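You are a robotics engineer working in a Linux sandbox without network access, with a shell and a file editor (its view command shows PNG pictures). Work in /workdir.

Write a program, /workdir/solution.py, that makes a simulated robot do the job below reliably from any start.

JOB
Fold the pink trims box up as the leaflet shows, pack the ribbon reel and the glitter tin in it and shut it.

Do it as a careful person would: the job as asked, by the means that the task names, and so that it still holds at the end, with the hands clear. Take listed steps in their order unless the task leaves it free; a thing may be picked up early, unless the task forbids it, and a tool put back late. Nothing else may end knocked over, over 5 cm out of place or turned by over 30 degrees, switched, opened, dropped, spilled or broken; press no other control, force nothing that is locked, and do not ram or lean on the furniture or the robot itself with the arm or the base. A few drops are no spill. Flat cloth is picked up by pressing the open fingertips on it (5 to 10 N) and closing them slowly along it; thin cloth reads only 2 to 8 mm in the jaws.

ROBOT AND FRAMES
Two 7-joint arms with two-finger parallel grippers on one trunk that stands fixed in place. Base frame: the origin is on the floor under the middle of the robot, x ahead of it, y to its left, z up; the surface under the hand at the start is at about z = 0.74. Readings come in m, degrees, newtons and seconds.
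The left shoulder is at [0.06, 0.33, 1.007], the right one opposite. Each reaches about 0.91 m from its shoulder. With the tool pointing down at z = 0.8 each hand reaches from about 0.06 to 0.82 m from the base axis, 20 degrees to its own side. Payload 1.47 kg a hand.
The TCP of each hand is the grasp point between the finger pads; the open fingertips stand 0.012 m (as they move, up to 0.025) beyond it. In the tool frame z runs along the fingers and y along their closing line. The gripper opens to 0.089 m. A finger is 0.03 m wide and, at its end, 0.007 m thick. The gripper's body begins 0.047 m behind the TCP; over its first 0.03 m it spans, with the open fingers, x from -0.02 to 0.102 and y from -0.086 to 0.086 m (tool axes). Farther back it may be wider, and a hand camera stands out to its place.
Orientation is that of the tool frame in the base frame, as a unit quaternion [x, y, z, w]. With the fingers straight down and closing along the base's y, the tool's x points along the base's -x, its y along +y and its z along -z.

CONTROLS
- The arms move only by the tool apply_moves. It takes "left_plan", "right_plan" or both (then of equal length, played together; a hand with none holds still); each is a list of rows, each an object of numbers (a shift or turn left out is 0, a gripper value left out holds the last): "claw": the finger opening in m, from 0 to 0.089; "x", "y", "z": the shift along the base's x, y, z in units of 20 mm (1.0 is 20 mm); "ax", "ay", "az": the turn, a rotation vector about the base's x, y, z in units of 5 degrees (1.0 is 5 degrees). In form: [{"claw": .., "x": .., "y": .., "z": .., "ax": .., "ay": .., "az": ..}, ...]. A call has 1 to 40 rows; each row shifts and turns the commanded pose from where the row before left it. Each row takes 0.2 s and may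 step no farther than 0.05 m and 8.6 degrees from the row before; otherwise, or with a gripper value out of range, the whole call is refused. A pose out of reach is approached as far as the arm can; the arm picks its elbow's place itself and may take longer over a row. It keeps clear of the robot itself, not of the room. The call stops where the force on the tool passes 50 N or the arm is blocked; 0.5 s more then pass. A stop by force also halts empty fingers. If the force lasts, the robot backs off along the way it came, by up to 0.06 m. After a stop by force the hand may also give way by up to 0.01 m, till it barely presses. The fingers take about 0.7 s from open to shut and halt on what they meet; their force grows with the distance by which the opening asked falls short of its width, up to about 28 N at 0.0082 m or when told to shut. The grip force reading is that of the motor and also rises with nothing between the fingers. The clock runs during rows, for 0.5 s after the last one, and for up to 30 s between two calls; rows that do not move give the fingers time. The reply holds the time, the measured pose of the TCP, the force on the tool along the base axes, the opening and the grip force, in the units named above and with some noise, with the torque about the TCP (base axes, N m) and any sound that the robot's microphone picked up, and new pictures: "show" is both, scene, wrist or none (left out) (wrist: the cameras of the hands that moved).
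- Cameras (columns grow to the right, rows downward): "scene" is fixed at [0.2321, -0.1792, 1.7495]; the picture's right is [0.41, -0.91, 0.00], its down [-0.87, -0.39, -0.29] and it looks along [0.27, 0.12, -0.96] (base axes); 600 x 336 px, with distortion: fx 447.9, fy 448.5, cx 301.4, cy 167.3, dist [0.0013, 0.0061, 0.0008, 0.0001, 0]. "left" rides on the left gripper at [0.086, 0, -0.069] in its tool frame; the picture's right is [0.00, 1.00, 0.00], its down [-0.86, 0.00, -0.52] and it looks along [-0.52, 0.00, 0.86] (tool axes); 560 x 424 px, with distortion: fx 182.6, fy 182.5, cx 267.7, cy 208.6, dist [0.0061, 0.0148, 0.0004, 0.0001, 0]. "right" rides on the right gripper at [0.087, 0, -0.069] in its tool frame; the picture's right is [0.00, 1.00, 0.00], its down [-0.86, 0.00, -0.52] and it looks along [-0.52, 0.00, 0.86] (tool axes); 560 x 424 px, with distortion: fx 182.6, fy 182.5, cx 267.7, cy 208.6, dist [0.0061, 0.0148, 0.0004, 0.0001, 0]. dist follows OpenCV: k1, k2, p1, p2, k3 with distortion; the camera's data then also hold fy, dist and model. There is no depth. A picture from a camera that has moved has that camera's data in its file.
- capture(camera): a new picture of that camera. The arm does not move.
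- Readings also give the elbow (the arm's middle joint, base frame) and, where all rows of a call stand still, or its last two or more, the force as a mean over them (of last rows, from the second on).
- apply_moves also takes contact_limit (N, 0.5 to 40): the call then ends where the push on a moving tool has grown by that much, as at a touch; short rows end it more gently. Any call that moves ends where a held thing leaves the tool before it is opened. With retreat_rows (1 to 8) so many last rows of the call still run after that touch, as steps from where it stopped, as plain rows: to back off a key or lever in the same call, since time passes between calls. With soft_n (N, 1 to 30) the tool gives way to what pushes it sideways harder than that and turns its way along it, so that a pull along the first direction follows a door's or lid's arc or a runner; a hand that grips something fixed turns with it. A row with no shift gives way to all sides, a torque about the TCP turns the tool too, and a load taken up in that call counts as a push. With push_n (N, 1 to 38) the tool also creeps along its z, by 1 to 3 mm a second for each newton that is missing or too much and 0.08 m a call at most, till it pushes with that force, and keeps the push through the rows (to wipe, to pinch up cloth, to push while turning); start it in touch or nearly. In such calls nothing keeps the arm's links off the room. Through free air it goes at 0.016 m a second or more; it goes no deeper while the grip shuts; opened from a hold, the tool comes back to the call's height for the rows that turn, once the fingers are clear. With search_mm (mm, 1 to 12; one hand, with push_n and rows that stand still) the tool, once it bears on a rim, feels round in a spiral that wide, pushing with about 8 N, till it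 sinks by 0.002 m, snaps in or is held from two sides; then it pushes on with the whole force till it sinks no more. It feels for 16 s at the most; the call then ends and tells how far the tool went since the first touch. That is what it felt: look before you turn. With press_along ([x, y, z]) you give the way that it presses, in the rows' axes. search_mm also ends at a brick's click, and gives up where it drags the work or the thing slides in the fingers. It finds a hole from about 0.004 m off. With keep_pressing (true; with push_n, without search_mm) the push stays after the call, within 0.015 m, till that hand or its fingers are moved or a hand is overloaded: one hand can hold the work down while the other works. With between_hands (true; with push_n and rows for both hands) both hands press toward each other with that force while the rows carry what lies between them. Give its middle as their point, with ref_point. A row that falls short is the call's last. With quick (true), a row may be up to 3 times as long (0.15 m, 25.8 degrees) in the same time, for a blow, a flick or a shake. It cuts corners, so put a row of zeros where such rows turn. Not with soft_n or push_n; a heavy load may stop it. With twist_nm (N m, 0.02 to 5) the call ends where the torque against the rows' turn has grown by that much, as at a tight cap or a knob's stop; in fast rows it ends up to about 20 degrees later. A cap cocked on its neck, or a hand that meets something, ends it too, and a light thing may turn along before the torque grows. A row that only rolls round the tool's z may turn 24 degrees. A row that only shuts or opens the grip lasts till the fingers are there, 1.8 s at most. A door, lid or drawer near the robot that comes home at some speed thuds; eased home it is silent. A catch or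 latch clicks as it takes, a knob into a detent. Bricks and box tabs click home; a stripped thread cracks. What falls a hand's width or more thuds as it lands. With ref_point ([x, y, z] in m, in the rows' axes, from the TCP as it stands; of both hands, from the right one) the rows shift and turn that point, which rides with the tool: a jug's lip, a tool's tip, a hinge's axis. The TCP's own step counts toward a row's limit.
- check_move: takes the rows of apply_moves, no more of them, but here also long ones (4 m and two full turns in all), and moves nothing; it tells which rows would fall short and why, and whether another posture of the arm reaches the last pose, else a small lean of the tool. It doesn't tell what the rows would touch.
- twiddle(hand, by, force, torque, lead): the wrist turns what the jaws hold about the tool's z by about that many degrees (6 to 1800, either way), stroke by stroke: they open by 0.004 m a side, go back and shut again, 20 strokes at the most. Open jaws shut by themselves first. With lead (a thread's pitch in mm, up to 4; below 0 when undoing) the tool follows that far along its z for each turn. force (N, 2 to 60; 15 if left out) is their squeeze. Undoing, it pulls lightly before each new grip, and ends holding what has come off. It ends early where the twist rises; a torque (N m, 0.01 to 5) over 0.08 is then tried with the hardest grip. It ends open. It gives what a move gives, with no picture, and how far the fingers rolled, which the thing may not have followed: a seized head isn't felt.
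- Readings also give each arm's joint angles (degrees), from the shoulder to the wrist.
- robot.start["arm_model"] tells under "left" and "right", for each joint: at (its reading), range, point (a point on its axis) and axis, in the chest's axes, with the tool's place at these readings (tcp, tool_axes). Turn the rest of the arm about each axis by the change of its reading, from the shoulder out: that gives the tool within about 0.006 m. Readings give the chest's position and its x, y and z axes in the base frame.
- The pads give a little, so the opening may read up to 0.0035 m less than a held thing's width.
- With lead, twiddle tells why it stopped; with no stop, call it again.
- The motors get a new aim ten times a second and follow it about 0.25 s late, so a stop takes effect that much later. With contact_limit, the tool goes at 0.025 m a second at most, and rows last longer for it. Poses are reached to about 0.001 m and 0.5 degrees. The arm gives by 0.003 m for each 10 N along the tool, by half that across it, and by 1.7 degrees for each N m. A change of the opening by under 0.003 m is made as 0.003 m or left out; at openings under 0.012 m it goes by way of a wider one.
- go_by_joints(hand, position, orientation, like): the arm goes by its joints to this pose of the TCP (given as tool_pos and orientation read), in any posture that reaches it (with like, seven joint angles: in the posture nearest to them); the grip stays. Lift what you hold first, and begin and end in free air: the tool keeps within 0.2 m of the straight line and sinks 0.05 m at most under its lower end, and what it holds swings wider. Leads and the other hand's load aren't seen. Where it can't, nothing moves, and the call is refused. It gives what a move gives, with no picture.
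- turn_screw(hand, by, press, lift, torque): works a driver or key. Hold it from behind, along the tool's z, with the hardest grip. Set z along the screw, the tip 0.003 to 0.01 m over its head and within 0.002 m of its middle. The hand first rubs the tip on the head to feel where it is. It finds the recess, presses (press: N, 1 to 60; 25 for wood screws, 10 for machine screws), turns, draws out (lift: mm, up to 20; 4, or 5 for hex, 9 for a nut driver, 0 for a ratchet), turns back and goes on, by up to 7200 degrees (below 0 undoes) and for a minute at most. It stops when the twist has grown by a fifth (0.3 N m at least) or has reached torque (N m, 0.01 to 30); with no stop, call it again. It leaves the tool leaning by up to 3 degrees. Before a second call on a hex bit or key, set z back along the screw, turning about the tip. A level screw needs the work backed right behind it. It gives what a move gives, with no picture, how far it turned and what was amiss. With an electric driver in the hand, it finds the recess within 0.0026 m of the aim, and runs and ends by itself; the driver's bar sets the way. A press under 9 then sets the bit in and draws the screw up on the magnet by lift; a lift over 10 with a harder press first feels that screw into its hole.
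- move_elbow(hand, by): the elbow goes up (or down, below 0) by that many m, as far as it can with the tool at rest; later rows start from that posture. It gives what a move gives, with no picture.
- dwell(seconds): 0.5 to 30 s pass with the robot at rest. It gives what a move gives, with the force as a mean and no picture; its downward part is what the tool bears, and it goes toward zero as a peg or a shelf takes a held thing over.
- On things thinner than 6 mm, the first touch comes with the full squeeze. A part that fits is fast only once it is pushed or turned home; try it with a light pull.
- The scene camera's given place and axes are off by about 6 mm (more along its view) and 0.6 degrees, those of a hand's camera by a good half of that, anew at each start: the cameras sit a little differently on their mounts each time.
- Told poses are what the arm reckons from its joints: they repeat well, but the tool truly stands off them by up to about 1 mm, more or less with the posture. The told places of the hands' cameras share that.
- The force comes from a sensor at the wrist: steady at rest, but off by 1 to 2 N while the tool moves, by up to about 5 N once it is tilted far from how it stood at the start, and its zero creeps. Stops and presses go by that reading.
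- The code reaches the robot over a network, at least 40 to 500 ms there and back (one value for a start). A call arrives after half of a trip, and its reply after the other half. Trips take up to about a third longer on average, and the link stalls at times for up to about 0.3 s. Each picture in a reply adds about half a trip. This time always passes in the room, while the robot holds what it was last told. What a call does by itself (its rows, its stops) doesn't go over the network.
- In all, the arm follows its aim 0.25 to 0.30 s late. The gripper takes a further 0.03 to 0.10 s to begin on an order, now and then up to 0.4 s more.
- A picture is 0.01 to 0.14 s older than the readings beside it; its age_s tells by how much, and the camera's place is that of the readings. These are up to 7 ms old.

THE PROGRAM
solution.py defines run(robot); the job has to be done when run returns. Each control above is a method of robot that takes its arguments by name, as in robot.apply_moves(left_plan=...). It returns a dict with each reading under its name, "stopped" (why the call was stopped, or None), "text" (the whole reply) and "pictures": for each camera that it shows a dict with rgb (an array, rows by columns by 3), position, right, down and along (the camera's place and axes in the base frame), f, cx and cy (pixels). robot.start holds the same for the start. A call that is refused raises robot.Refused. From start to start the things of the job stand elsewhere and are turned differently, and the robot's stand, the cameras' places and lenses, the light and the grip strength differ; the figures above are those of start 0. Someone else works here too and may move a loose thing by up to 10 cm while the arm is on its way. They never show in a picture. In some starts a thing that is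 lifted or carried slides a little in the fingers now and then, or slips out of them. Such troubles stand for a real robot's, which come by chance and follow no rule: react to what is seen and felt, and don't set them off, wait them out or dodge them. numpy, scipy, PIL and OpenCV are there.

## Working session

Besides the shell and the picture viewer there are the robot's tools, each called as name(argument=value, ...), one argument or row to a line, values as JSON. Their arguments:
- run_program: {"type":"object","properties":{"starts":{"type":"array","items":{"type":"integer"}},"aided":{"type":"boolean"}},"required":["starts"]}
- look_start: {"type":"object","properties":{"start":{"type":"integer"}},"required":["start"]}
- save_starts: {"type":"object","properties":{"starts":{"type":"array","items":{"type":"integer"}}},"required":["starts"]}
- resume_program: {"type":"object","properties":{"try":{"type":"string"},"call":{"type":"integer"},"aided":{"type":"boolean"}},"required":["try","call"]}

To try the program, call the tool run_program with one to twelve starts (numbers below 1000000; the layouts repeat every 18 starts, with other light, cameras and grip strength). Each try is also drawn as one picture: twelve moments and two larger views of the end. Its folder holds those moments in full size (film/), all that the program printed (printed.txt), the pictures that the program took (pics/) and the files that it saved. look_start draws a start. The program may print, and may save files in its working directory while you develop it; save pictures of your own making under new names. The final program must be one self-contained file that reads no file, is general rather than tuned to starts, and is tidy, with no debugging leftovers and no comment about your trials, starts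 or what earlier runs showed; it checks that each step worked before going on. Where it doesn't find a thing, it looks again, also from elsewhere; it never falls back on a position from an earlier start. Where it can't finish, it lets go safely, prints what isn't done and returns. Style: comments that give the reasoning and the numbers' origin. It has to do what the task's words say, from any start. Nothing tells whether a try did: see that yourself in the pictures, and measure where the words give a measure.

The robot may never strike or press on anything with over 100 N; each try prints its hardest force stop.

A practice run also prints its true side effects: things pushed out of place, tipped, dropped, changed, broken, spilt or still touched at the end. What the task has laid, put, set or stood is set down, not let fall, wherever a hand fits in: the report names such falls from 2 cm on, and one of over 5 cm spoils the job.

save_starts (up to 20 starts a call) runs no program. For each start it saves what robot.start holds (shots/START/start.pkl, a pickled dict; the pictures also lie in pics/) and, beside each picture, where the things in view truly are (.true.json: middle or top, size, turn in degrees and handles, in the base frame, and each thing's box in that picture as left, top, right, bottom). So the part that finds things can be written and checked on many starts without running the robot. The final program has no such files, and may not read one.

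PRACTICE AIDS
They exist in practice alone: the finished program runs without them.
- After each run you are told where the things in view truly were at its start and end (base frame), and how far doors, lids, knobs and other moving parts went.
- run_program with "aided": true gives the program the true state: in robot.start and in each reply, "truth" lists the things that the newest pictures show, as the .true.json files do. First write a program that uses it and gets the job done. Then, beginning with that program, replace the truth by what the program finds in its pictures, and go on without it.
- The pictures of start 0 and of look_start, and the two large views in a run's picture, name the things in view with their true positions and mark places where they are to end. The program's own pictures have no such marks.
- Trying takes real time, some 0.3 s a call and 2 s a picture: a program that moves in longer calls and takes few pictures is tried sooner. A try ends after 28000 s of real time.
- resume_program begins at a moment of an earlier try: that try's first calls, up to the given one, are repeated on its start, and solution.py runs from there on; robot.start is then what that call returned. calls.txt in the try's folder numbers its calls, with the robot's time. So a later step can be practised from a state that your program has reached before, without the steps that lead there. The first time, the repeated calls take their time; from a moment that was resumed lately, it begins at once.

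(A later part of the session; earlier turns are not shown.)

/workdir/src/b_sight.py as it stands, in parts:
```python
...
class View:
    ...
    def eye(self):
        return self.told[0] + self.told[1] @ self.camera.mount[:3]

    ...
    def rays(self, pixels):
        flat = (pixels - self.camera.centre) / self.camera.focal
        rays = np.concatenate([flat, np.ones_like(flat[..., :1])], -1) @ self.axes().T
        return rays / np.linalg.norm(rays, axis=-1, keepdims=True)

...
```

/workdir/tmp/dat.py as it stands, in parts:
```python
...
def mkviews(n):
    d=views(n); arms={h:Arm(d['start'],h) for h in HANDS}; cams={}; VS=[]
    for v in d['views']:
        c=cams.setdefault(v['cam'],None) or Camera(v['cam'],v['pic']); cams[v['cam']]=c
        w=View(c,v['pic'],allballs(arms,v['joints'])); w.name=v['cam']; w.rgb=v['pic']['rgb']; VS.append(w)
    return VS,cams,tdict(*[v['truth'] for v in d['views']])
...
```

View /workdir/tmp/m.png

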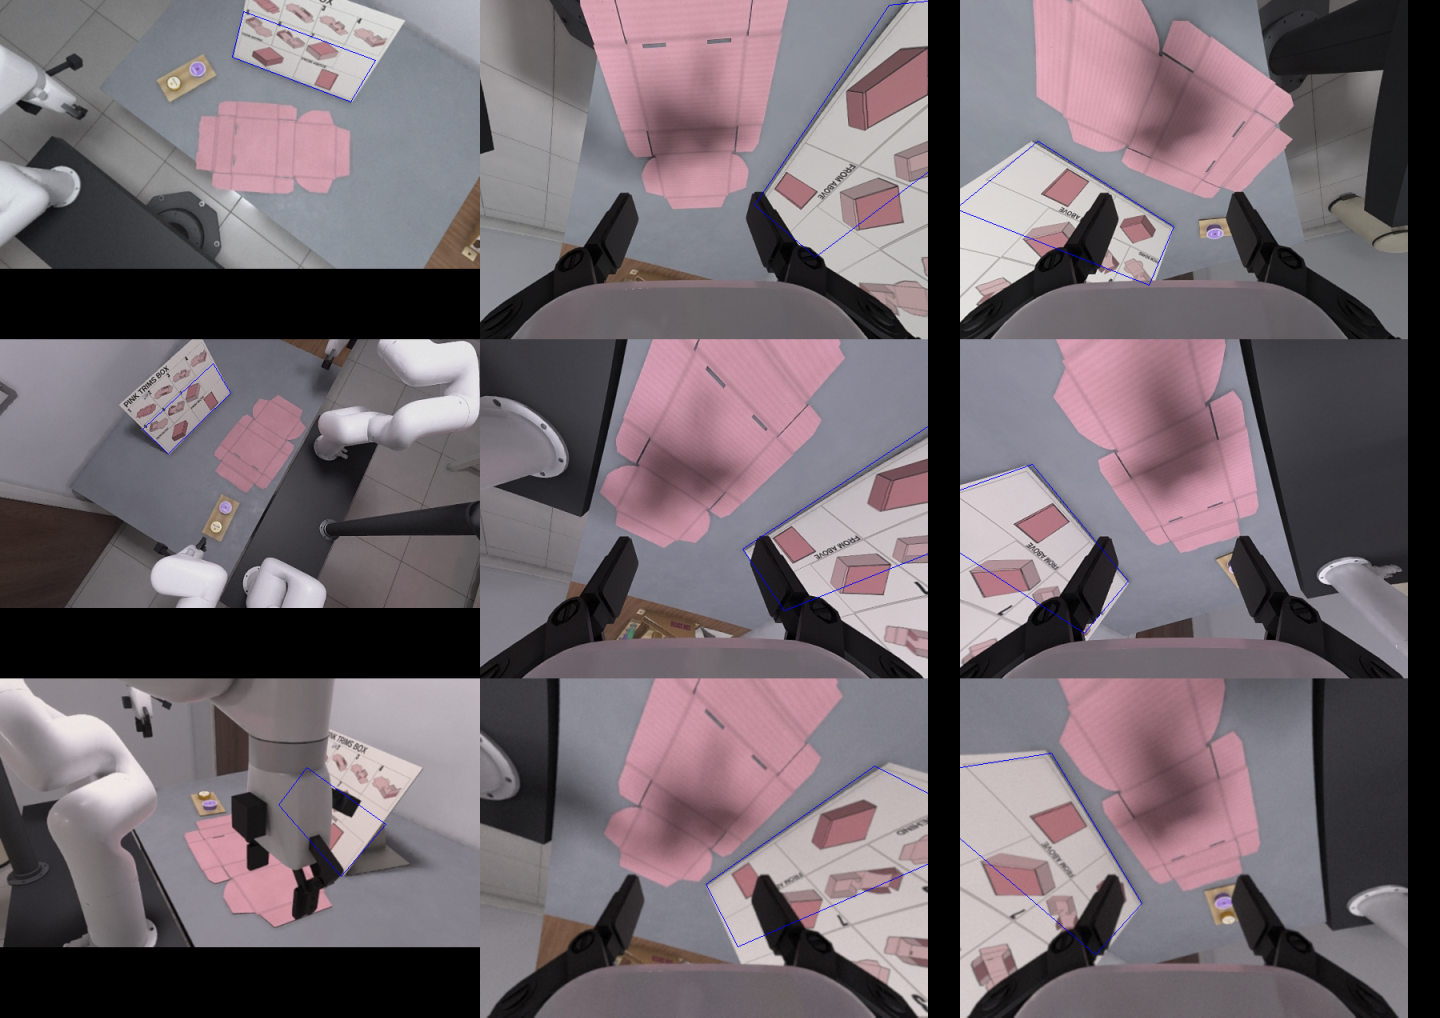

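```bash
cd /workdir/tmp && python - <<'E'
from dat import *
VS,cams,T=mkviews(8); w=VS[0]
for px in [(408,236),(408,225),(408,247),(597,213),(597,195),(597,231)]:
    r=w.rays(np.array(px,float)); e=w.eye(); print(px,e-r*e[2]/r[2])
print(w.eye())
VS,cams,T=mkviews(12); w=VS[0]
for px in [(35,243),(10,245),(62,243),(150,320),(195,318)]:
    r=w.rays(np.array(px,float)); e=w.eye(); print(px,e-r*e[2]/r[2])
print(w.eye())
E
cd /workdir; for n in 041 042 043 044 050 051 052; do echo "== $n"; tail -n +2 runs/${n}_start0/solution.py | cut -c1-260 | head -22; done
```

```text
(408, 236) [-90.3  11.4   0. ]
(408, 225) [-75.3 -21.7   0. ]
(408, 247) [-105.1   43.8    0. ]
(597, 213) [-619.2 -375.2    0. ]
(597, 195) [-602.  -436.4    0. ]
(597, 231) [-636.  -315.8    0. ]
[ 205.7  212.1 1034.2]
(35, 243) [-115.2   12.7    0. ]
(10, 245) [-158.7   29.5    0. ]
(62, 243) [-67.5 -13.7   0. ]
(150, 320) [  51.9 -303.2    0. ]
(195, 318) [ 115.  -333.7    0. ]
[  44.1 -809.2  492.8]
== 041
from e_ops import *
def run(robot):
    j=Job(robot,51,out=("left","right")); j.ear(-1,-1,step=True); j.ear(-1,1,step=True); j.ear(1,-1); j.ear(1,1); j.wall(); j.roll()
== 042
from e_ops import *
def run(robot):
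    j=Job(robot,148); h='right'; w='left'
    R=lean(V,32)@upright(V)
    at=lambda u,v,z,wd,rows=1: tips_at([u,v,z],R,wd,rows)
    j.go(h,[at(-91.5,20,22,w_) for w_ in (15,30,45,60)]+[at(-91.5,20,22,60,2)],'open'); j.go(w,[j.rig.aim[w]._replace(p=j.box.from_room(j.rig.aim[w].p),R=j.box.R.T@j.rig.aim[w].R)],show='wrist')
    j.go(h,[at(-91.5,30,90,60),at(-91.5,90,100,66),at(91.5,90,100,66),at(91.5,30,90,66),at(91.5,20,22,66,3)],'over',show='wrist')
    j.go(h,[at(91.5,20,22,w_) for w_ in (54,42,30,18)]+[at(91.5,20,22,0,3)],'pinch',show='wrist')
    j.look()
    W=roll_ways(V,40)
    for x in W[8:]:
        if not j.go(w,[x],show='wrist',contact_limit=10): return
        if np.linalg.norm(j.rig.force(w))>18: break
    j.go(w,[x._replace(p=x.p+15*V,rows=3)],show='wrist'); j.go(w,[x._replace(p=x.p+15*V+80*Z)],show='both')
== 043
from e_ops import *
def run(robot):
    j=Job(robot,163); h='right'; w='left'; B=j.box.R
    for i in range(14):
        j.rig.shift(w,B@[0,-2.5,0.5],rows=2,show='wrist')
        print('   holder F',j.rig.force(h)@B,j.rig.pose(h).width,truth_place())
        if np.linalg.norm(j.rig.force(w))>33 or j.rig.reading['stopped'] or 'click' in j.rig.reading['text']: break
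    j.rig.shift(w,B@[0,25,0],rows=4,show='wrist'); j.rig.shift(w,B@[0,0,80],rows=4,show='both')
== 044
from e_ops import *
def run(robot):
    j=Job(robot,179); h='right'; w='left'; B=j.box.R
    j.rig.shift(h,0,width=40,rows=4); j.rig.shift(h,B@[0,60,100]); j.look()
    R=upright(U)
    j.go(w,[tips_at([0,-68,100],R,40)]); j.look()
    j.go(w,[tips_at([0,-68,16],R,40)],show='wrist')
    j.go(w,[tips_at([0,-68,16],R,20,3),tips_at([0,-68,16],R,10,2)._replace(width=0),tips_at([0,-68,16],R,10,4)._replace(width=0)],show='wrist')
    print({k:v for k,v in Dev.truth['inner wall'].items()},Dev.truth['wall top'],Dev.truth['front wall'])
    j.go(w,[tips_at([0,-68,16],R,30,4)],show='wrist'); j.go(w,[tips_at([0,-68,80],R,30),tips_at([0,-68,80],R,0,4)],show='wrist')
    j.go(w,[tips_at([0,-66,62],R,0)],show='wrist')
    for z in (56,53,50,47): j.go(w,[tips_at([0,-66,z],R,0,2)],show='wrist')
    j.go(w,[tips_at([0,-66,100],R,0)],show='wrist')
    print({k:v for k,v in Dev.truth['inner wall'].items()},Dev.truth['wall top'],Dev.truth['front wall'])
== 050
from e_ops import *
def run(robot):
    j=Job(robot,301,out=('left','right'))
    h='right'; R=j.box.R.T@j.rig.pose(h).R; c=U*np.sign(R[0,0])
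    j.go(h,[press_way(c,58,10,OPEN,102)],show='wrist')
    j.go(h,[press_way(c,64,15,w,102,1) for w in (80,70,60,50)],show='wrist')
    for a in (64,70,75): j.go(h,[tuck_way(c,a)],show='wrist')
    j.go(h,[press_way(c,76,12,w,102,1) for w in (45,55,65,75,89)],show='wrist')
    for a in (80,84,87,90,92,94): j.go(h,[press_way(c,a,25,OPEN,112)],show='wrist')
    robot.dwell(seconds=3)
    j.rig.shift(h,10*Z,rows=3,show='wrist'); j.rig.shift(h,20*Z,rows=3,show='wrist'); j.rig.shift(h,80*Z,rows=3,show='wrist')
== 051
from e_ops import *
def run(robot):
    j=Job(robot,257,out=('left','right'),angles={'left front ear':90,'right front ear':90,'front wall':90,'wall top':81})
    for q in json.load(open('/workdir/shots/0/pics/000_scene.true.json'))['things']:
        if q['name'] in('ribbon reel','glitter tin'): Dev.truth[q['name']]=q
    h='right'; R=j.box.R.T@j.rig.pose(h).R; c=U*np.sign(R[0,0]); hinge=FLAP_HINGE*V
    j.go(h,[shut_at(hinge,V,c,44.2,a,10,0,2) for a in (135,150)]); j.go(h,[shut_at(hinge,V,c,44.2,152,10,0,20)],show='wrist')
    j.go(h,[shut_at(hinge,V,c,44.2,a,10,0,2) for a in (130,110,100,90,80)]+[raised(shut_at(hinge,V,c,44.2,70,10,0),60)]); j.look()
    j.pack('ribbon reel',36); j.pack('glitter tin',-36)
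    h,c=j.lid1(); j.lid2(h,c)
    robot.dwell(seconds=2)
    j.rig.shift(h,10*Z,rows=3,show='wrist'); j.rig.shift(h,20*Z,rows=3,show='wrist'); j.rig.shift(h,80*Z,rows=3,show='wrist')
== 052
from e_ops import *
def run(robot):
    j=Job(robot,314,out=('right',))
    h='right'; R=j.box.R.T@j.rig.pose(h).R; c=U*np.sign(R[0,0])
    Dev.loud=True
    for a in (93,94,96,98): j.go(h,[press_way(c,a,25,OPEN,112)],show='wrist')
    j.go(h,[press_way(c,92,25,OPEN,112)],show='wrist')
    for t in (2,8,20,30):
        r=robot.dwell(seconds=t); print(t,r['right_wrist_force'])
    for a in (90,88,86,84,82,80): 
        j.go(h,[press_way(c,a,25,OPEN,112)],show='wrist'); print(robot.dwell(seconds=1.5)['right_wrist_force'])
    j.rig.shift(h,80*Z,rows=3,show='wrist'); print(robot.dwell(seconds=1.5)['right_wrist_force'])
    robot.dwell(seconds=20); j.look()
```

```bash
cd /workdir; for n in 042 043 044 052; do echo "== $n"; cut -c1-200 runs/${n}_start0/printed.txt | head -24; done
```

```text
== 042
#149 open r tip[-91.3  18.4  21.2] e[ 0.3 -1.6 -0.6] F[0.  0.4 0. ] w60
#150  l tip[ -2.1 -12.   62.8] e[ 0.2  0.1 -1.4] F[-1.5 -1.5  4.8] w0 FW=91 IW=13 LBE=86 LFE=115 LS=89 RBE=88 RFE=135 RS=78 WT=69
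#151 over r tip[91.  17.5 21.3] e[-0.3 -2.5 -0.7] F[0.1 0.1 0.1] w66 FW=91 IW=12 LBE=86 LFE=105 LS=89 RBE=88 RFE=135 RS=78 WT=71
#152 pinch r tip[91.9 18.5 20.9] e[ 0.6 -1.6 -0.9] F[ 0.7 -0.3  0. ] w3 FW=91 IW=12 LBE=86 LFE=103 LS=86 RBE=88 RFE=94 RS=90 WT=73
#153 look 452.7 -210.0 -179.4 d[1.1 0.8] -0.1 FW=90 IW=12 LBE=86 LFE=102 LS=86 RBE=88 RFE=92 RS=90 WT=73
#154  l tip[ 1.  -9.5 44. ] e[ 1.   0.8 -2.2] F[-1.3 -0.1  3.9] w0 FW=90 IW=13 LBE=86 LFE=100 LS=92 RBE=88 RS=90 WT=91
#155  l tip[  0.6 -11.2  35.8] e[0.7 2.6 0.2] F[-1.   0.8  6. ] w0 FW=90 IW=31 LBE=86 LFE=99 LS=92 RBE=88 RS=90 WT=86
#156  l tip[  2.4 -17.3  22.9] e[ 2.3  2.5 -3.4] F[-0.6  1.6  2.4] w0 FW=90 IW=36 LBE=86 LFE=92 LS=90 RBE=88 RS=90 WT=97
#157  l tip[  3.  -25.1  15.1] e[ 2.9  3.1 -3.7] F[0.  2.8 2.5] w0 FW=90 IW=47 LBE=86 LFE=91 LS=90 RBE=88 RS=90 WT=98
#158  l tip[  3.4 -34.9   9.3] e[ 3.4  2.6 -4.6] F[0.3 4.5 1.5] w0 FW=90 IW=61 LBE=86 LFE=90 LS=90 RBE=88 RS=90 WT=97
#159  l tip[  4.1 -39.    9.4] e[ 4.1  5.2 -3. ] F[-0.1  7.8  2.1] w0 FW=89 IW=64 LBE=86 LFE=90 LS=90 RBE=88 RS=90 WT=96
#160  l tip[  5.  -41.1   9.7] e[ 5.   6.6 -2.5] F[0.5 9.3 1.6] w0 FW=89 IW=64 LBE=86 LFE=90 LS=90 RBE=88 RS=90 WT=96
#161  l tip[  5.5 -42.3   9.4] e[ 5.5  7.3 -2.8] F[ 0.8 10.6  0.8] w0 FW=89 IW=64 LBE=86 LFE=90 LS=90 RBE=88 RS=90 WT=96
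#162  l tip[  5.8 -43.2   9.6] e[ 5.8  8.4 -2.6] F[ 1.1 11.7  0.6] w0 FW=89 IW=64 LBE=86 LFE=90 LS=90 RBE=88 RS=90 WT=96
#163  l tip[  6.6 -44.4   9.4] e[ 6.6  9.1 -2.8] F[ 0.7 12.4  1.3] w0 FW=89 IW=65 LBE=86 LFE=90 LS=90 RBE=88 RS=90 WT=96
#164  l tip[  2.7 -36.8   7.6] e[ 2.7  2.2 -4.7] F[-0.6  3.5  0.5] w0 FW=89 IW=65 LBE=86 LFE=90 LS=90 RBE=88 RS=90 WT=95
#165  l tip[  2.  -38.4  86.1] e[ 2.1  0.6 -6.2] F[-0.1  0.4 -0.3] w0 FW=52 IW=36 LBE=86 LFE=85 LS=66 RBE=88 RFE=88 RS=90 WT=56
== 043
#164  l tip[  4.  -36.4   9.9] e[ 0.5  0.9 -0.1] F[ 1.8 13.2  0.7] w0 FW=89 IW=65 LBE=86 LFE=90 LS=90 RBE=88 RFE=90 RS=90 WT=95
   holder F [ -0.8 -12.    0.9] 4.0 Place(x=np.float64(450.99296563729604), y=np.float64(-199.21761676907494), yaw=np.float64(-175.90753611511013))
#165  l tip[  4.6 -38.4  10.6] e[1.  1.2 0.2] F[ 2.5 14.4 -0.1] w0 FW=89 IW=66 LBE=86 LFE=90 LS=90 RBE=88 RFE=90 RS=90 WT=94
   holder F [ -1.5 -13.3   1.1] 4.0 Place(x=np.float64(450.8994877745677), y=np.float64(-196.95036703647872), yaw=np.float64(-175.15772127707834))
#166  l tip[  4.9 -39.8  10.6] e[ 1.1  2.1 -0.2] F[ 3.  14.9 -0.2] w0 FW=89 IW=69 LBE=86 LFE=90 LS=90 RBE=88 RFE=90 RS=89 WT=93 tilt1
   holder F [ -1.9 -14.1   1.3] 4.4 Place(x=np.float64(450.99456659019137), y=np.float64(-195.95447830538268), yaw=np.float64(-175.00603915077656))
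#167  l tip[  4.7 -42.1  11.1] e[ 0.9  2.2 -0.1] F[ 2.9 14.9  0.2] w0 FW=89 IW=76 LBE=86 LFE=90 LS=89 RBE=88 RFE=90 RS=89 WT=87
   holder F [ -2.1 -13.8   0.8] 4.4 Place(x=np.float64(451.1685076155504), y=np.float64(-195.82173717943135), yaw=np.float64(-174.65105295384882))
#168  l tip[  5.7 -45.   11.4] e[ 1.9  1.8 -0.2] F[ 3.1 15.6  0. ] w0 FW=89 IW=82 LBE=86 LFE=90 LS=89 RBE=88 RFE=90 RS=89 WT=84
   holder F [ -2.1 -14.3   1. ] 4.8 Place(x=np.float64(450.81648125005546), y=np.float64(-194.41397498140327), yaw=np.float64(-173.98617758800577))
#169  l tip[  5.9 -47.1  12. ] e[ 2.   2.1 -0. ] F[ 3.3 15.6 -0.6] w0 FW=89 IW=87 LBE=86 LFE=90 LS=89 RBE=88 RFE=90 RS=88 WT=80 tilt1
   holder F [ -2.3 -14.8   1. ] 5.3 Place(x=np.float64(450.9894093323178), y=np.float64(-193.56907116730494), yaw=np.float64(-173.6273381176318))
#170  l tip[  5.6 -48.5  12.2] e[ 1.6  3.1 -0.2] F[ 3.5 15.8 -0.8] w0 FW=89 IW=92 LBE=86 LFE=90 LS=89 RBE=88 RFE=90 RS=88 WT=77 tilt1
   holder F [ -2.9 -15.    0.8] 5.3 Place(x=np.float64(451.1005945751341), y=np.float64(-193.28692236672003), yaw=np.float64(-173.5265265731417))
#171  l tip[  6.4 -51.1  12.3] e[ 2.4  3.  -0.5] F[ 3.5 16.3 -0.6] w0 FW=89 IW=97 LBE=86 LFE=90 LS=89 RBE=88 RFE=90 RS=88 WT=74 tilt1
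   holder F [ -3.1 -15.6   0.9] 5.3 Place(x=np.float64(450.9403468732679), y=np.float64(-192.02011414243321), yaw=np.float64(-173.01614337686726))
#172  l tip[  6.3 -53.2  12.5] e[ 2.2  3.3 -0.7] F[ 3.5 16.5 -1. ] w0 FW=89 IW=102 LBE=86 LFE=90 LS=88 RBE=88 RFE=90 RS=88 WT=72 tilt1
   holder F [ -3.6 -15.9   0.7] 5.5 Place(x=np.float64(451.41893478564873), y=np.float64(-192.01405778278618), yaw=np.float64(-173.17550195329173))
#173  l tip[  6.2 -56.1  12.8] e[ 2.1  2.8 -0.8] F[ 3.3 16.1 -0.7] w0 FW=90 IW=108 LBE=86 LFE=90 LS=88 RBE=88 RFE=90 RS=88 WT=70 tilt1
   holder F [ -3.3 -15.7   1.3] 5.5 Place(x=np.float64(451.5144156847395), y=np.float64(-192.0197909135661), yaw=np.float64(-173.0245568480403))
#174  l tip[  6.3 -58.3  13.5] e[ 2.2  3.  -0.5] F[ 3.6 17.2 -0.7] w0 BW=1 FW=90 IW=108 LBE=86 LFE=90 LS=88 RBE=87 RFE=90 RS=88 WT=72 tilt1
   holder F [ -3.4 -16.5   1.1] 5.3 Place(x=np.float64(451.41893478564873), y=np.float64(-192.01405778278618), yaw=np.float64(-173.17550195329173))
#175  l tip[  7.3 -59.4  13.6] e[ 3.1  4.2 -0.8] F[ 4.5 18.5 -0.7] w0 BW=1 FW=90 IW=108 LBE=86 LFE=90 LS=88 RBE=87 RFE=90 RS=88 WT=72 tilt1
   holder F [ -4.1 -17.4   0.7] 5.5 Place(x=np.float64(450.9914338099839), y=np.float64(-190.60302229715208), yaw=np.float64(-172.72361019862947))
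== 044
#182 look 453.7 -209.4 -179.5 d[-0.1 -0.1] -0.1 FW=90 IW=103 LBE=85 LS=88 RBE=87 RLW=1 RS=89 WT=76
#184 look 453.7 -209.4 -179.5 d[0. 0.] 0.0 FW=90 IW=103 LBE=85 LS=88 RBE=87 RLW=1 RS=89 WT=76
#185  l tip[ -1.2 -67.2  16.7] e[-1.2  0.8  0.7] F[-0.6  0.8 -0.4] w40 FW=90 IW=103 LBE=85 LS=88 RBE=87 RFE=90 RLW=1 RS=89 WT=76
#186  l tip[ -0.8 -67.5  16.6] e[-0.8  0.5  0.5] F[-0.6  0.4 -0.5] w9 FW=90 IW=103 LBE=85 LS=89 RBE=87 RFE=90 RLW=1 RS=89 WT=77
{'name': 'pink trims box inner wall', 'centre': [0.453, -0.146, 0.77], 'handles': [[0.453, -0.146, 0.752]], 'moves': 'turns', 'axis': [1.0, 0.01, 0.0], 'pivot': [0.453, -0.146, 0.796], 'now': 103.2, '
#187  l tip[ -0.8 -67.5  16.8] e[-0.8  0.5  0.7] F[-0.4  0.4 -0.4] w30 FW=90 IW=102 LBE=85 LS=89 RBE=87 RFE=90 RLW=1 RS=89 WT=77
#188  l tip[ -0.4 -67.3  80.6] e[-0.4  0.7  0.6] F[-0.1  0.3 -0.7] w0 FW=90 IW=102 LBE=85 LS=89 RBE=87 RFE=90 RLW=1 RS=89 WT=77
#189  l tip[ -0.4 -65.5  63. ] e[-0.3  0.4  1. ] F[-0.6  0.5 -0.5] w0 FW=90 IW=102 LBE=85 LS=89 RBE=87 RFE=90 RLW=1 RS=89 WT=77
#190  l tip[ -0.3 -65.2  56.7] e[-0.3  0.8  0.7] F[-0.3  0.7  0.4] w0 FW=90 IW=102 LBE=85 LS=89 RBE=87 RFE=90 RLW=1 RS=89 WT=78
#191  l tip[ -0.2 -65.   56.2] e[-0.2  0.9  3.2] F[ 0.8 -1.3  3.9] w0 FW=90 IW=99 LBE=85 LS=89 RBE=87 RFE=90 RLW=1 RS=89 WT=80
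#192  l tip[ -0.4 -64.2  56. ] e[-0.3  1.7  6. ] F[ 1.4 -1.5  8.3] w0 FW=90 IW=99 LBE=85 LS=89 RBE=87 RFE=91 RLW=1 RS=89 WT=80 :: heard: click, click
#193  l tip[ -0.4 -64.1  55.9] e[-0.4  1.8  8.9] F[ 3.7 -3.1 12. ] w0 FW=90 IW=99 LBE=85 LS=89 RBE=87 RFE=91 RLW=1 RS=89 WT=80
#194  l tip[  0.3 -65.7 100.2] e[0.3 0.2 0.2] F[-0.2  0.3 -0.8] w0 FW=90 IW=99 LBE=85 LS=89 RBE=87 RLW=1 RS=89 WT=80
{'name': 'pink trims box inner wall', 'centre': [0.453, -0.147, 0.77], 'handles': [[0.453, -0.147, 0.751]], 'moves': 'turns', 'axis': [1.0, 0.01, 0.0], 'pivot': [0.453, -0.146, 0.796], 'now': 98.6, 's
== 052
#315  r tip[  0.  -80.9  31.4] e[ 0.1 -0.1 -0.3] F[0.  0.1 1.1] w89 BW=90 FW=90 IW=98 LFE=90 LLW=88 LS=90 lid=92 LF=88 RLW=100 RS=90 WT=81
#316  r tip[ -0.1 -80.9  30.9] e[-0.  -0.3  1.2] F[0.6 0.4 3.7] w89 BW=90 FW=90 IW=98 LFE=90 LLW=88 LS=90 lid=92 LF=88 RLW=100 RS=90 WT=81
#317  r tip[  0.  -80.8  30.8] e[ 0.1 -0.5  5. ] F[ 3.2  1.9 10.6] w89 BW=90 FW=90 IW=98 LFE=90 LLW=88 LS=90 lid=92 LF=88 RLW=100 RS=90 WT=81
#318  r tip[ -0.1 -80.9  30.3] e[-0.  -1.   8.3] F[ 4.6  2.4 17.7] w89 BW=90 FW=90 IW=98 LFE=90 LLW=88 LS=90 lid=92 LF=88 RLW=100 RS=90 WT=81
#319  r tip[  0.1 -80.7  33.6] e[0.2 0.1 0.1] F[ 0.3 -0.8  0.6] w89 BW=89 FW=90 IW=98 LFE=90 LLW=88 LS=90 lid=92 LF=88 RLW=100 RS=90 WT=81
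2 [-0.7, 0.8, 0.9]
8 [-0.5, 0.8, 0.8]
20 [-0.5, 0.9, 0.9]
30 [-0.3, 0.9, 0.6]
#320  r tip[  0.2 -80.7  37.2] e[ 0.2  0.2 -0.3] F[-0.2 -1.   0.2] w89 BW=88 FW=90 IW=98 LFE=90 LLW=88 LS=90 lid=92 LF=88 RLW=100 RS=90 WT=81
[0.3, 0.6, 0.2]
#321  r tip[  0.3 -80.7  40.7] e[ 0.3 -0.1 -0.4] F[-0.  -0.8 -0.2] w88 BW=88 FW=90 IW=98 LFE=90 LLW=88 LS=90 lid=91 LF=89 RLW=100 RS=90 WT=81
[0.0, 0.8, -0.1]
#322  r tip[  0.  -80.6  45.7] e[ 0.1 -0.2  0.6] F[-0.  -1.   0.1] w88 BW=87 FW=90 IW=98 LFE=90 LLW=88 LS=89 lid=90 LF=90 RLW=100 RS=89 WT=81
[-0.2, 0.8, -0.2]
#323  r tip[  0.3 -80.   48.8] e[ 0.3 -0.  -0.1] F[ 0.3 -0.8 -0.4] w88 BW=87 FW=90 IW=98 LFE=90 LLW=88 LS=89 lid=90 LF=90 RLW=100 RS=89 WT=81
[-0.2, 0.7, -0.3]
#324  r tip[  0.2 -80.1  53.2] e[ 0.2 -0.5  0.3] F[ 0.1 -1.2 -0.2] w88 BW=87 FW=90 IW=98 LFE=90 LLW=88 LS=89 lid=90 LF=90 RLW=100 RS=89 WT=81
[-0.2, 1.1, -0.3]
#325  r tip[ -0.4 -78.7  56.5] e[-0.4  0.1 -0.2] F[-0.  -1.1 -0.3] w88 BW=87 FW=90 IW=98 LFE=90 LLW=88 LS=89 lid=90 LF=90 RLW=100 RS=89 WT=81
[0.1, 1.1, -0.6]
#326  r tip[  0.8 -78.6 137.3] e[0.8 0.2 0.6] F[-0.2 -0.9  0.1] w88 BW=87 FW=90 IW=98 LFE=90 LLW=88 LS=89 lid=90 LF=90 RLW=100 RS=89 WT=81
[0.0, 0.6, -0.2]
#327 look 446.4 -76.2 -178.1 d[ 0.7 -1.3] 0.3 BW=87 FW=90 IW=98 LBE=89 LFE=90 LLW=88 LS=89 lid=90 LF=90 RBE=89 RLW=100 RS=89 WT=81
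```

```bash
cd /workdir; cat runs/0*/printed.txt | grep -o ":: .*" | sed 's/[0-9.]\+/N/g' | cut -c1-260 | sort | uniq -c | sort -rn | head -20; grep -h -i "refus" runs/0*/printed.txt | cut -c1-300 | sort | uniq | head; cut -c1-170 runs/051_start0/printed.txt | tail -52
```

```text
     33 :: stops so far: N, the hardest at N N
      7 :: stopped in row N (right hand): the held thing left the tool; the commanded pose is now the measured one
      7 :: stopped in row N (right hand): TOUCH
      7 :: stopped in row N (left hand): TOUCH
      3 :: stopped in row N (left hand): the held thing left the tool; the commanded pose is now the measured one
      2 :: stops so far: N, the hardest at N N stopped in row N (left hand): the force on the tool passed its limit at N N (the readings are from after the stop); the commanded pose is now the measured one
      2 :: left hand out of reach, approached as far as the arm can: row N (row N: joint N at its end (N is at the shoulder); short by N m and N degrees)
      1 :: the right wrist leant on something, up to N N   RS=N 
      1 :: the right wrist leant on something, up to N N
      1 :: stops so far: N, the hardest at N N stopped in row N (right hand): the force on the tool passed its limit at N N (the readings are from after the stop) (hand on the other arm); the commanded pose is
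      1 :: stops so far: N, the hardest at N N stopped in row N (left hand): the force on the tool passed its limit at N N (the readings are from after the stop); the commanded pose is now the measured one   RS=N 
      1 :: stops so far: N, the hardest at N N   RS=N 
      1 :: stops so far: N stopped in row N (left hand): the arm was blocked; the commanded pose is now the measured one
      1 :: stopped in row N (right hand): the force on the tool changed by as much as was asked; the commanded pose now lies on the row's line, as far along as the tool got
      1 :: stopped in row N (left hand): the force on the tool changed by as much as was asked; the commanded pose now lies on the row's line, as far along as the tool got
      1 :: right hand out of reach, approached as far as the arm can: row N (row N: the arm would meet the other arm; short by N m and N degrees)
      1 :: right hand out of reach, approached as far as the arm can: row N (row N: the arm is stretched; short by N m and N degrees)   RFE=N 
      1 :: right hand out of reach, approached as far as the arm can: row N (row N: joint N, N at its end (N is at the shoulder); short by N m and N degrees)
      1 :: left hand out of reach, approached as far as the arm can: row N (row N: the arm would meet the other arm; short by N m and N degrees)
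      1 :: heard: click, click
Refused: it found no way there; nothing moved
#259  r tip[  0.  231.9  15.8] e[ 0.   4.4 -3.6] F[1.  1.4 1.8] w0 IW=98 LBE=85 LLW=87 LS=89 LF=158 RBE=87 RFE=90 RLW=100 RS=89 WT=81 :: stopped in row 1 (right hand): th
#261 look 451.8 -94.3 -178.4 d[-0.5  2. ] 0.1 IW=98 LBE=85 LLW=87 LS=89 LF=84 RBE=87 RFE=90 RLW=100 RS=89 WT=81
pack left 35.0 1
#267 grip l tip[   2.2 -239.8    9.3] e[ 0.1 -0.3  0.4] F[-0.7  0.2 -0.1] w52
#268 carry l tip[35.8  2.5 13.2] e[-0.2  0.5  0.9] F[-0.7  0.2 -0.1] w52
#269 set l tip[36.   2.1  6.3] e[0.  0.1 3. ] F[-0.5  0.2  0.2] w52 :: stopped in row 1 (left hand): TOUCH
#271 up l tip[ 35.9   1.4 103.6] e[-0.1 -0.6  0.7] F[-0.2  0.  -0.3] w64 FW=90 IW=98 LBE=85 LLW=87 LS=89 RBE=87 RFE=90 RLW=100 RS=89 WT=81
pack left 35.0 1
#275 grip l tip[ -65.  -179.8    8.6] e[ 0.2 -0.1 -0.5] F[-0.3  0.3 -0.2] w48
#276 carry l tip[-36.1   2.3  13.1] e[-0.1  0.3  0.6] F[-0.6  0.6 -0.3] w48
#277 set l tip[-36.3   2.    5.7] e[-0.3  0.   2.2] F[ 0.1 -0.1  0.1] w48 :: stopped in row 1 (left hand): TOUCH
#279 up l tip[-35.1   1.  101.7] e[ 1.  -0.8 -1. ] F[-0.2 -0.2 -1.3] w60 FW=90 IW=98 LBE=85 LFE=90 LLW=87 LS=89 RBE=87 RFE=90 RS=89 WT=81
plan right var 3 sw -35 0 score 25 stand [ 91.5 -17.6  31.5] z[  0.  69. -72.] x[  0. -72. -69.]
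#283 look 449.7 -90.2 -178.8 d[ 2.  -4.2] -0.4 FW=90 IW=98 LBE=85 LFE=90 LS=89 RBE=87 RFE=90 RLW=100 RS=89 WT=81
#285 pinch l tip[ 91.  -18.1  32.7] e[-0.3 -0.3  0.8] F[-0.2  0.5  1.5] w3
#288 look 449.7 -90.1 -178.8 d[-0.  -0.1] -0.1 FW=90 IW=98 LFE=90 LLW=87 LF=84 RBE=87 RFE=90 RLW=100 RS=90 WT=81
#290 load r tip[ -4.7 216.    9.2] e[-0.9  2.7  0.5] F[0.5 4.1 3.4] w89
#291 scoop r tip[  0.3 203.2  76.7] e[0.1 0.7 0.1] F[-0.3  2.8  0.4] w89 BW=12 FW=90 IW=98 LBE=85 LFE=90 LLW=87 lid=11 LF=84 RBE=87 RLW=100 RS=90 WT=81
#292  r tip[  0.1 144.1 147.9] e[ 0.2 -0.3 -0.5] F[ 0.4  1.1 -0.1] w89 BW=39 FW=90 IW=98 LBE=85 LFE=90 LLW=87 lid=15 LF=83 RBE=87 RLW=100 RS=90 WT=81
#293  r tip[  0.1  90.2 180.2] e[ 0.   0.2 -0.2] F[ 0.3  0.9 -0.4] w89 BW=61 FW=90 IW=98 LBE=87 LFE=90 LLW=87 lid=13 LF=83 RBE=88 RLW=100 RS=90 WT=81
#294  r tip[ -0.2  31.9 190.9] e[-0.3  0.3 -0.5] F[0.7 1.  0.5] w89 BW=82 FW=90 IW=98 LBE=89 LFE=90 LLW=87 lid=12 LF=83 RBE=89 RLW=100 RS=90 WT=81
#295  r tip[ -0.1  -2.5 171.9] e[-0.1 -0.3 -0.2] F[-0.1  0.6  0. ] w89 BW=90 FW=90 IW=98 LFE=90 LLW=87 LS=89 lid=14 LF=83 RBE=90 RLW=100 RS=90 WT=81
#296  r tip[ -0.2 -30.3 154.6] e[-0.2  0.7 -0.1] F[-0.1  0.9  0.4] w89 BW=90 FW=90 IW=98 LFE=90 LLW=87 LS=89 lid=28 LF=83 RBE=90 RLW=100 RS=90 WT=81
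#297  r tip[ -0.6 -47.1 139.3] e[-0.7  0.4  0.1] F[-0.6  0.7  0.4] w89 BW=90 FW=90 IW=98 LFE=90 LLW=87 LS=89 lid=38 LF=83 RBE=90 RLW=100 RS=90 WT=81
#298  r tip[ -0.1 -62.  125.2] e[-0.1  0.3  0.5] F[1.1 1.6 2.2] w89 BW=90 FW=90 IW=98 LFE=90 LLW=87 LS=89 lid=48 LF=83 RBE=90 RLW=100 RS=90 WT=81
#303 look 449.2 -85.0 -178.6 d[ 0.4 -5.1] 0.2 BW=90 FW=90 IW=98 LBE=90 LFE=90 LLW=87 LS=89 lid=47 LF=83 RLW=100 RS=90 WT=81
#304  r tip[ -0.5 -58.2 102.5] e[-0.4 -0.4  0.1] F[ 0.1 -0.6  1.4] w89 BW=90 FW=90 IW=98 LFE=90 LLW=87 LS=89 lid=57 LF=83 RBE=90 RLW=100 RS=90 WT=81
#305  r tip[ -0.3 -43.8  94.3] e[-0.2 -0.1 -0.1] F[ 0.3 -1.1  1.3] w50 BW=90 FW=90 IW=98 LFE=90 LLW=87 LS=89 lid=63 LF=88 RBE=90 RLW=100 RS=90 WT=81
#306  r tip[ -0.2 -36.2  94.2] e[-0.2  0.1 -0.3] F[-0.6 -1.1  1.3] w36 BW=90 FW=90 IW=98 LBE=90 LFE=90 LLW=87 LS=89 lid=64 LF=104 RLW=100 RS=90 WT=81
#307  r tip[  0.3 -39.5  82.7] e[ 0.3  0.2 -0.3] F[ 0.8 -1.   0.7] w36 BW=90 FW=90 IW=98 LBE=90 LFE=90 LLW=87 LS=89 lid=70 LF=102 RLW=100 RS=90 WT=81
#308  r tip[  0.3 -41.6  72.5] e[ 0.2  0.3 -0.6] F[ 0.9 -0.7  1. ] w36 BW=90 FW=90 IW=98 LBE=90 LFE=90 LLW=87 LS=89 lid=75 LF=100 RLW=100 RS=90 WT=81
#309  r tip[  0.  -70.1  71.4] e[ 0.   0.6 -0.3] F[ 0.5 -0.7  0.8] w89 BW=90 FW=90 IW=98 LFE=90 LLW=87 LS=89 lid=76 LF=98 RLW=100 RS=90 WT=81
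#310  r tip[ -0.5 -78.4  57.3] e[-0.4  0.5  0.3] F[ 0.5 -0.5  1.1] w89 BW=90 FW=90 IW=98 LFE=90 LLW=88 LS=89 lid=78 LF=98 RLW=100 RS=90 WT=81
#311  r tip[ -0.2 -79.8  49.6] e[-0.2  0.2  0.4] F[ 0.3 -0.9  1.9] w89 BW=90 FW=90 IW=98 LFE=90 LLW=88 LS=89 lid=82 LF=96 RLW=100 RS=90 WT=81
#312  r tip[ -0.2 -80.   43.1] e[-0.4  0.4 -0.3] F[ 0.1 -1.   1.3] w89 BW=90 FW=90 IW=98 LFE=90 LLW=88 LS=89 lid=86 LF=94 RLW=100 RS=90 WT=81
#313  r tip[ -0.4 -80.2  37.3] e[-0.5  0.4 -0.1] F[ 0.7 -0.6  1.4] w89 BW=90 FW=90 IW=98 LFE=90 LLW=88 LS=89 lid=89 LF=91 RLW=100 RS=90 WT=81
#314  r tip[ -0.4 -80.4  33.7] e[-0.5  0.2  0.1] F[ 0.3 -0.9  1.6] w89 BW=90 FW=90 IW=98 LBE=90 LFE=90 LLW=88 LS=89 lid=91 RLW=100 RS=90 WT=81
#315  r tip[ -0.  -80.2  42.8] e[-0.2  0.4 -0.6] F[-0.  -0.8  0.3] w88 BW=87 FW=90 IW=98 LFE=90 LLW=88 LS=89 lid=89 LF=90 RLW=100 RS=90 WT=81
#316  r tip[  0.1 -79.6  63.6] e[-0.1  1.   0.2] F[ 0.2 -0.7  0.2] w88 BW=86 FW=90 IW=98 LFE=90 LLW=88 LS=89 lid=80 LF=94 RLW=100 RS=90 WT=81
#317  r tip[  0.4 -79.7 142.9] e[ 0.2  0.9 -0.5] F[ 0.5 -0.4  0.2] w88 BW=86 FW=90 IW=98 LFE=90 LLW=88 LS=89 lid=80 LF=94 RLW=100 RS=90 WT=81
```

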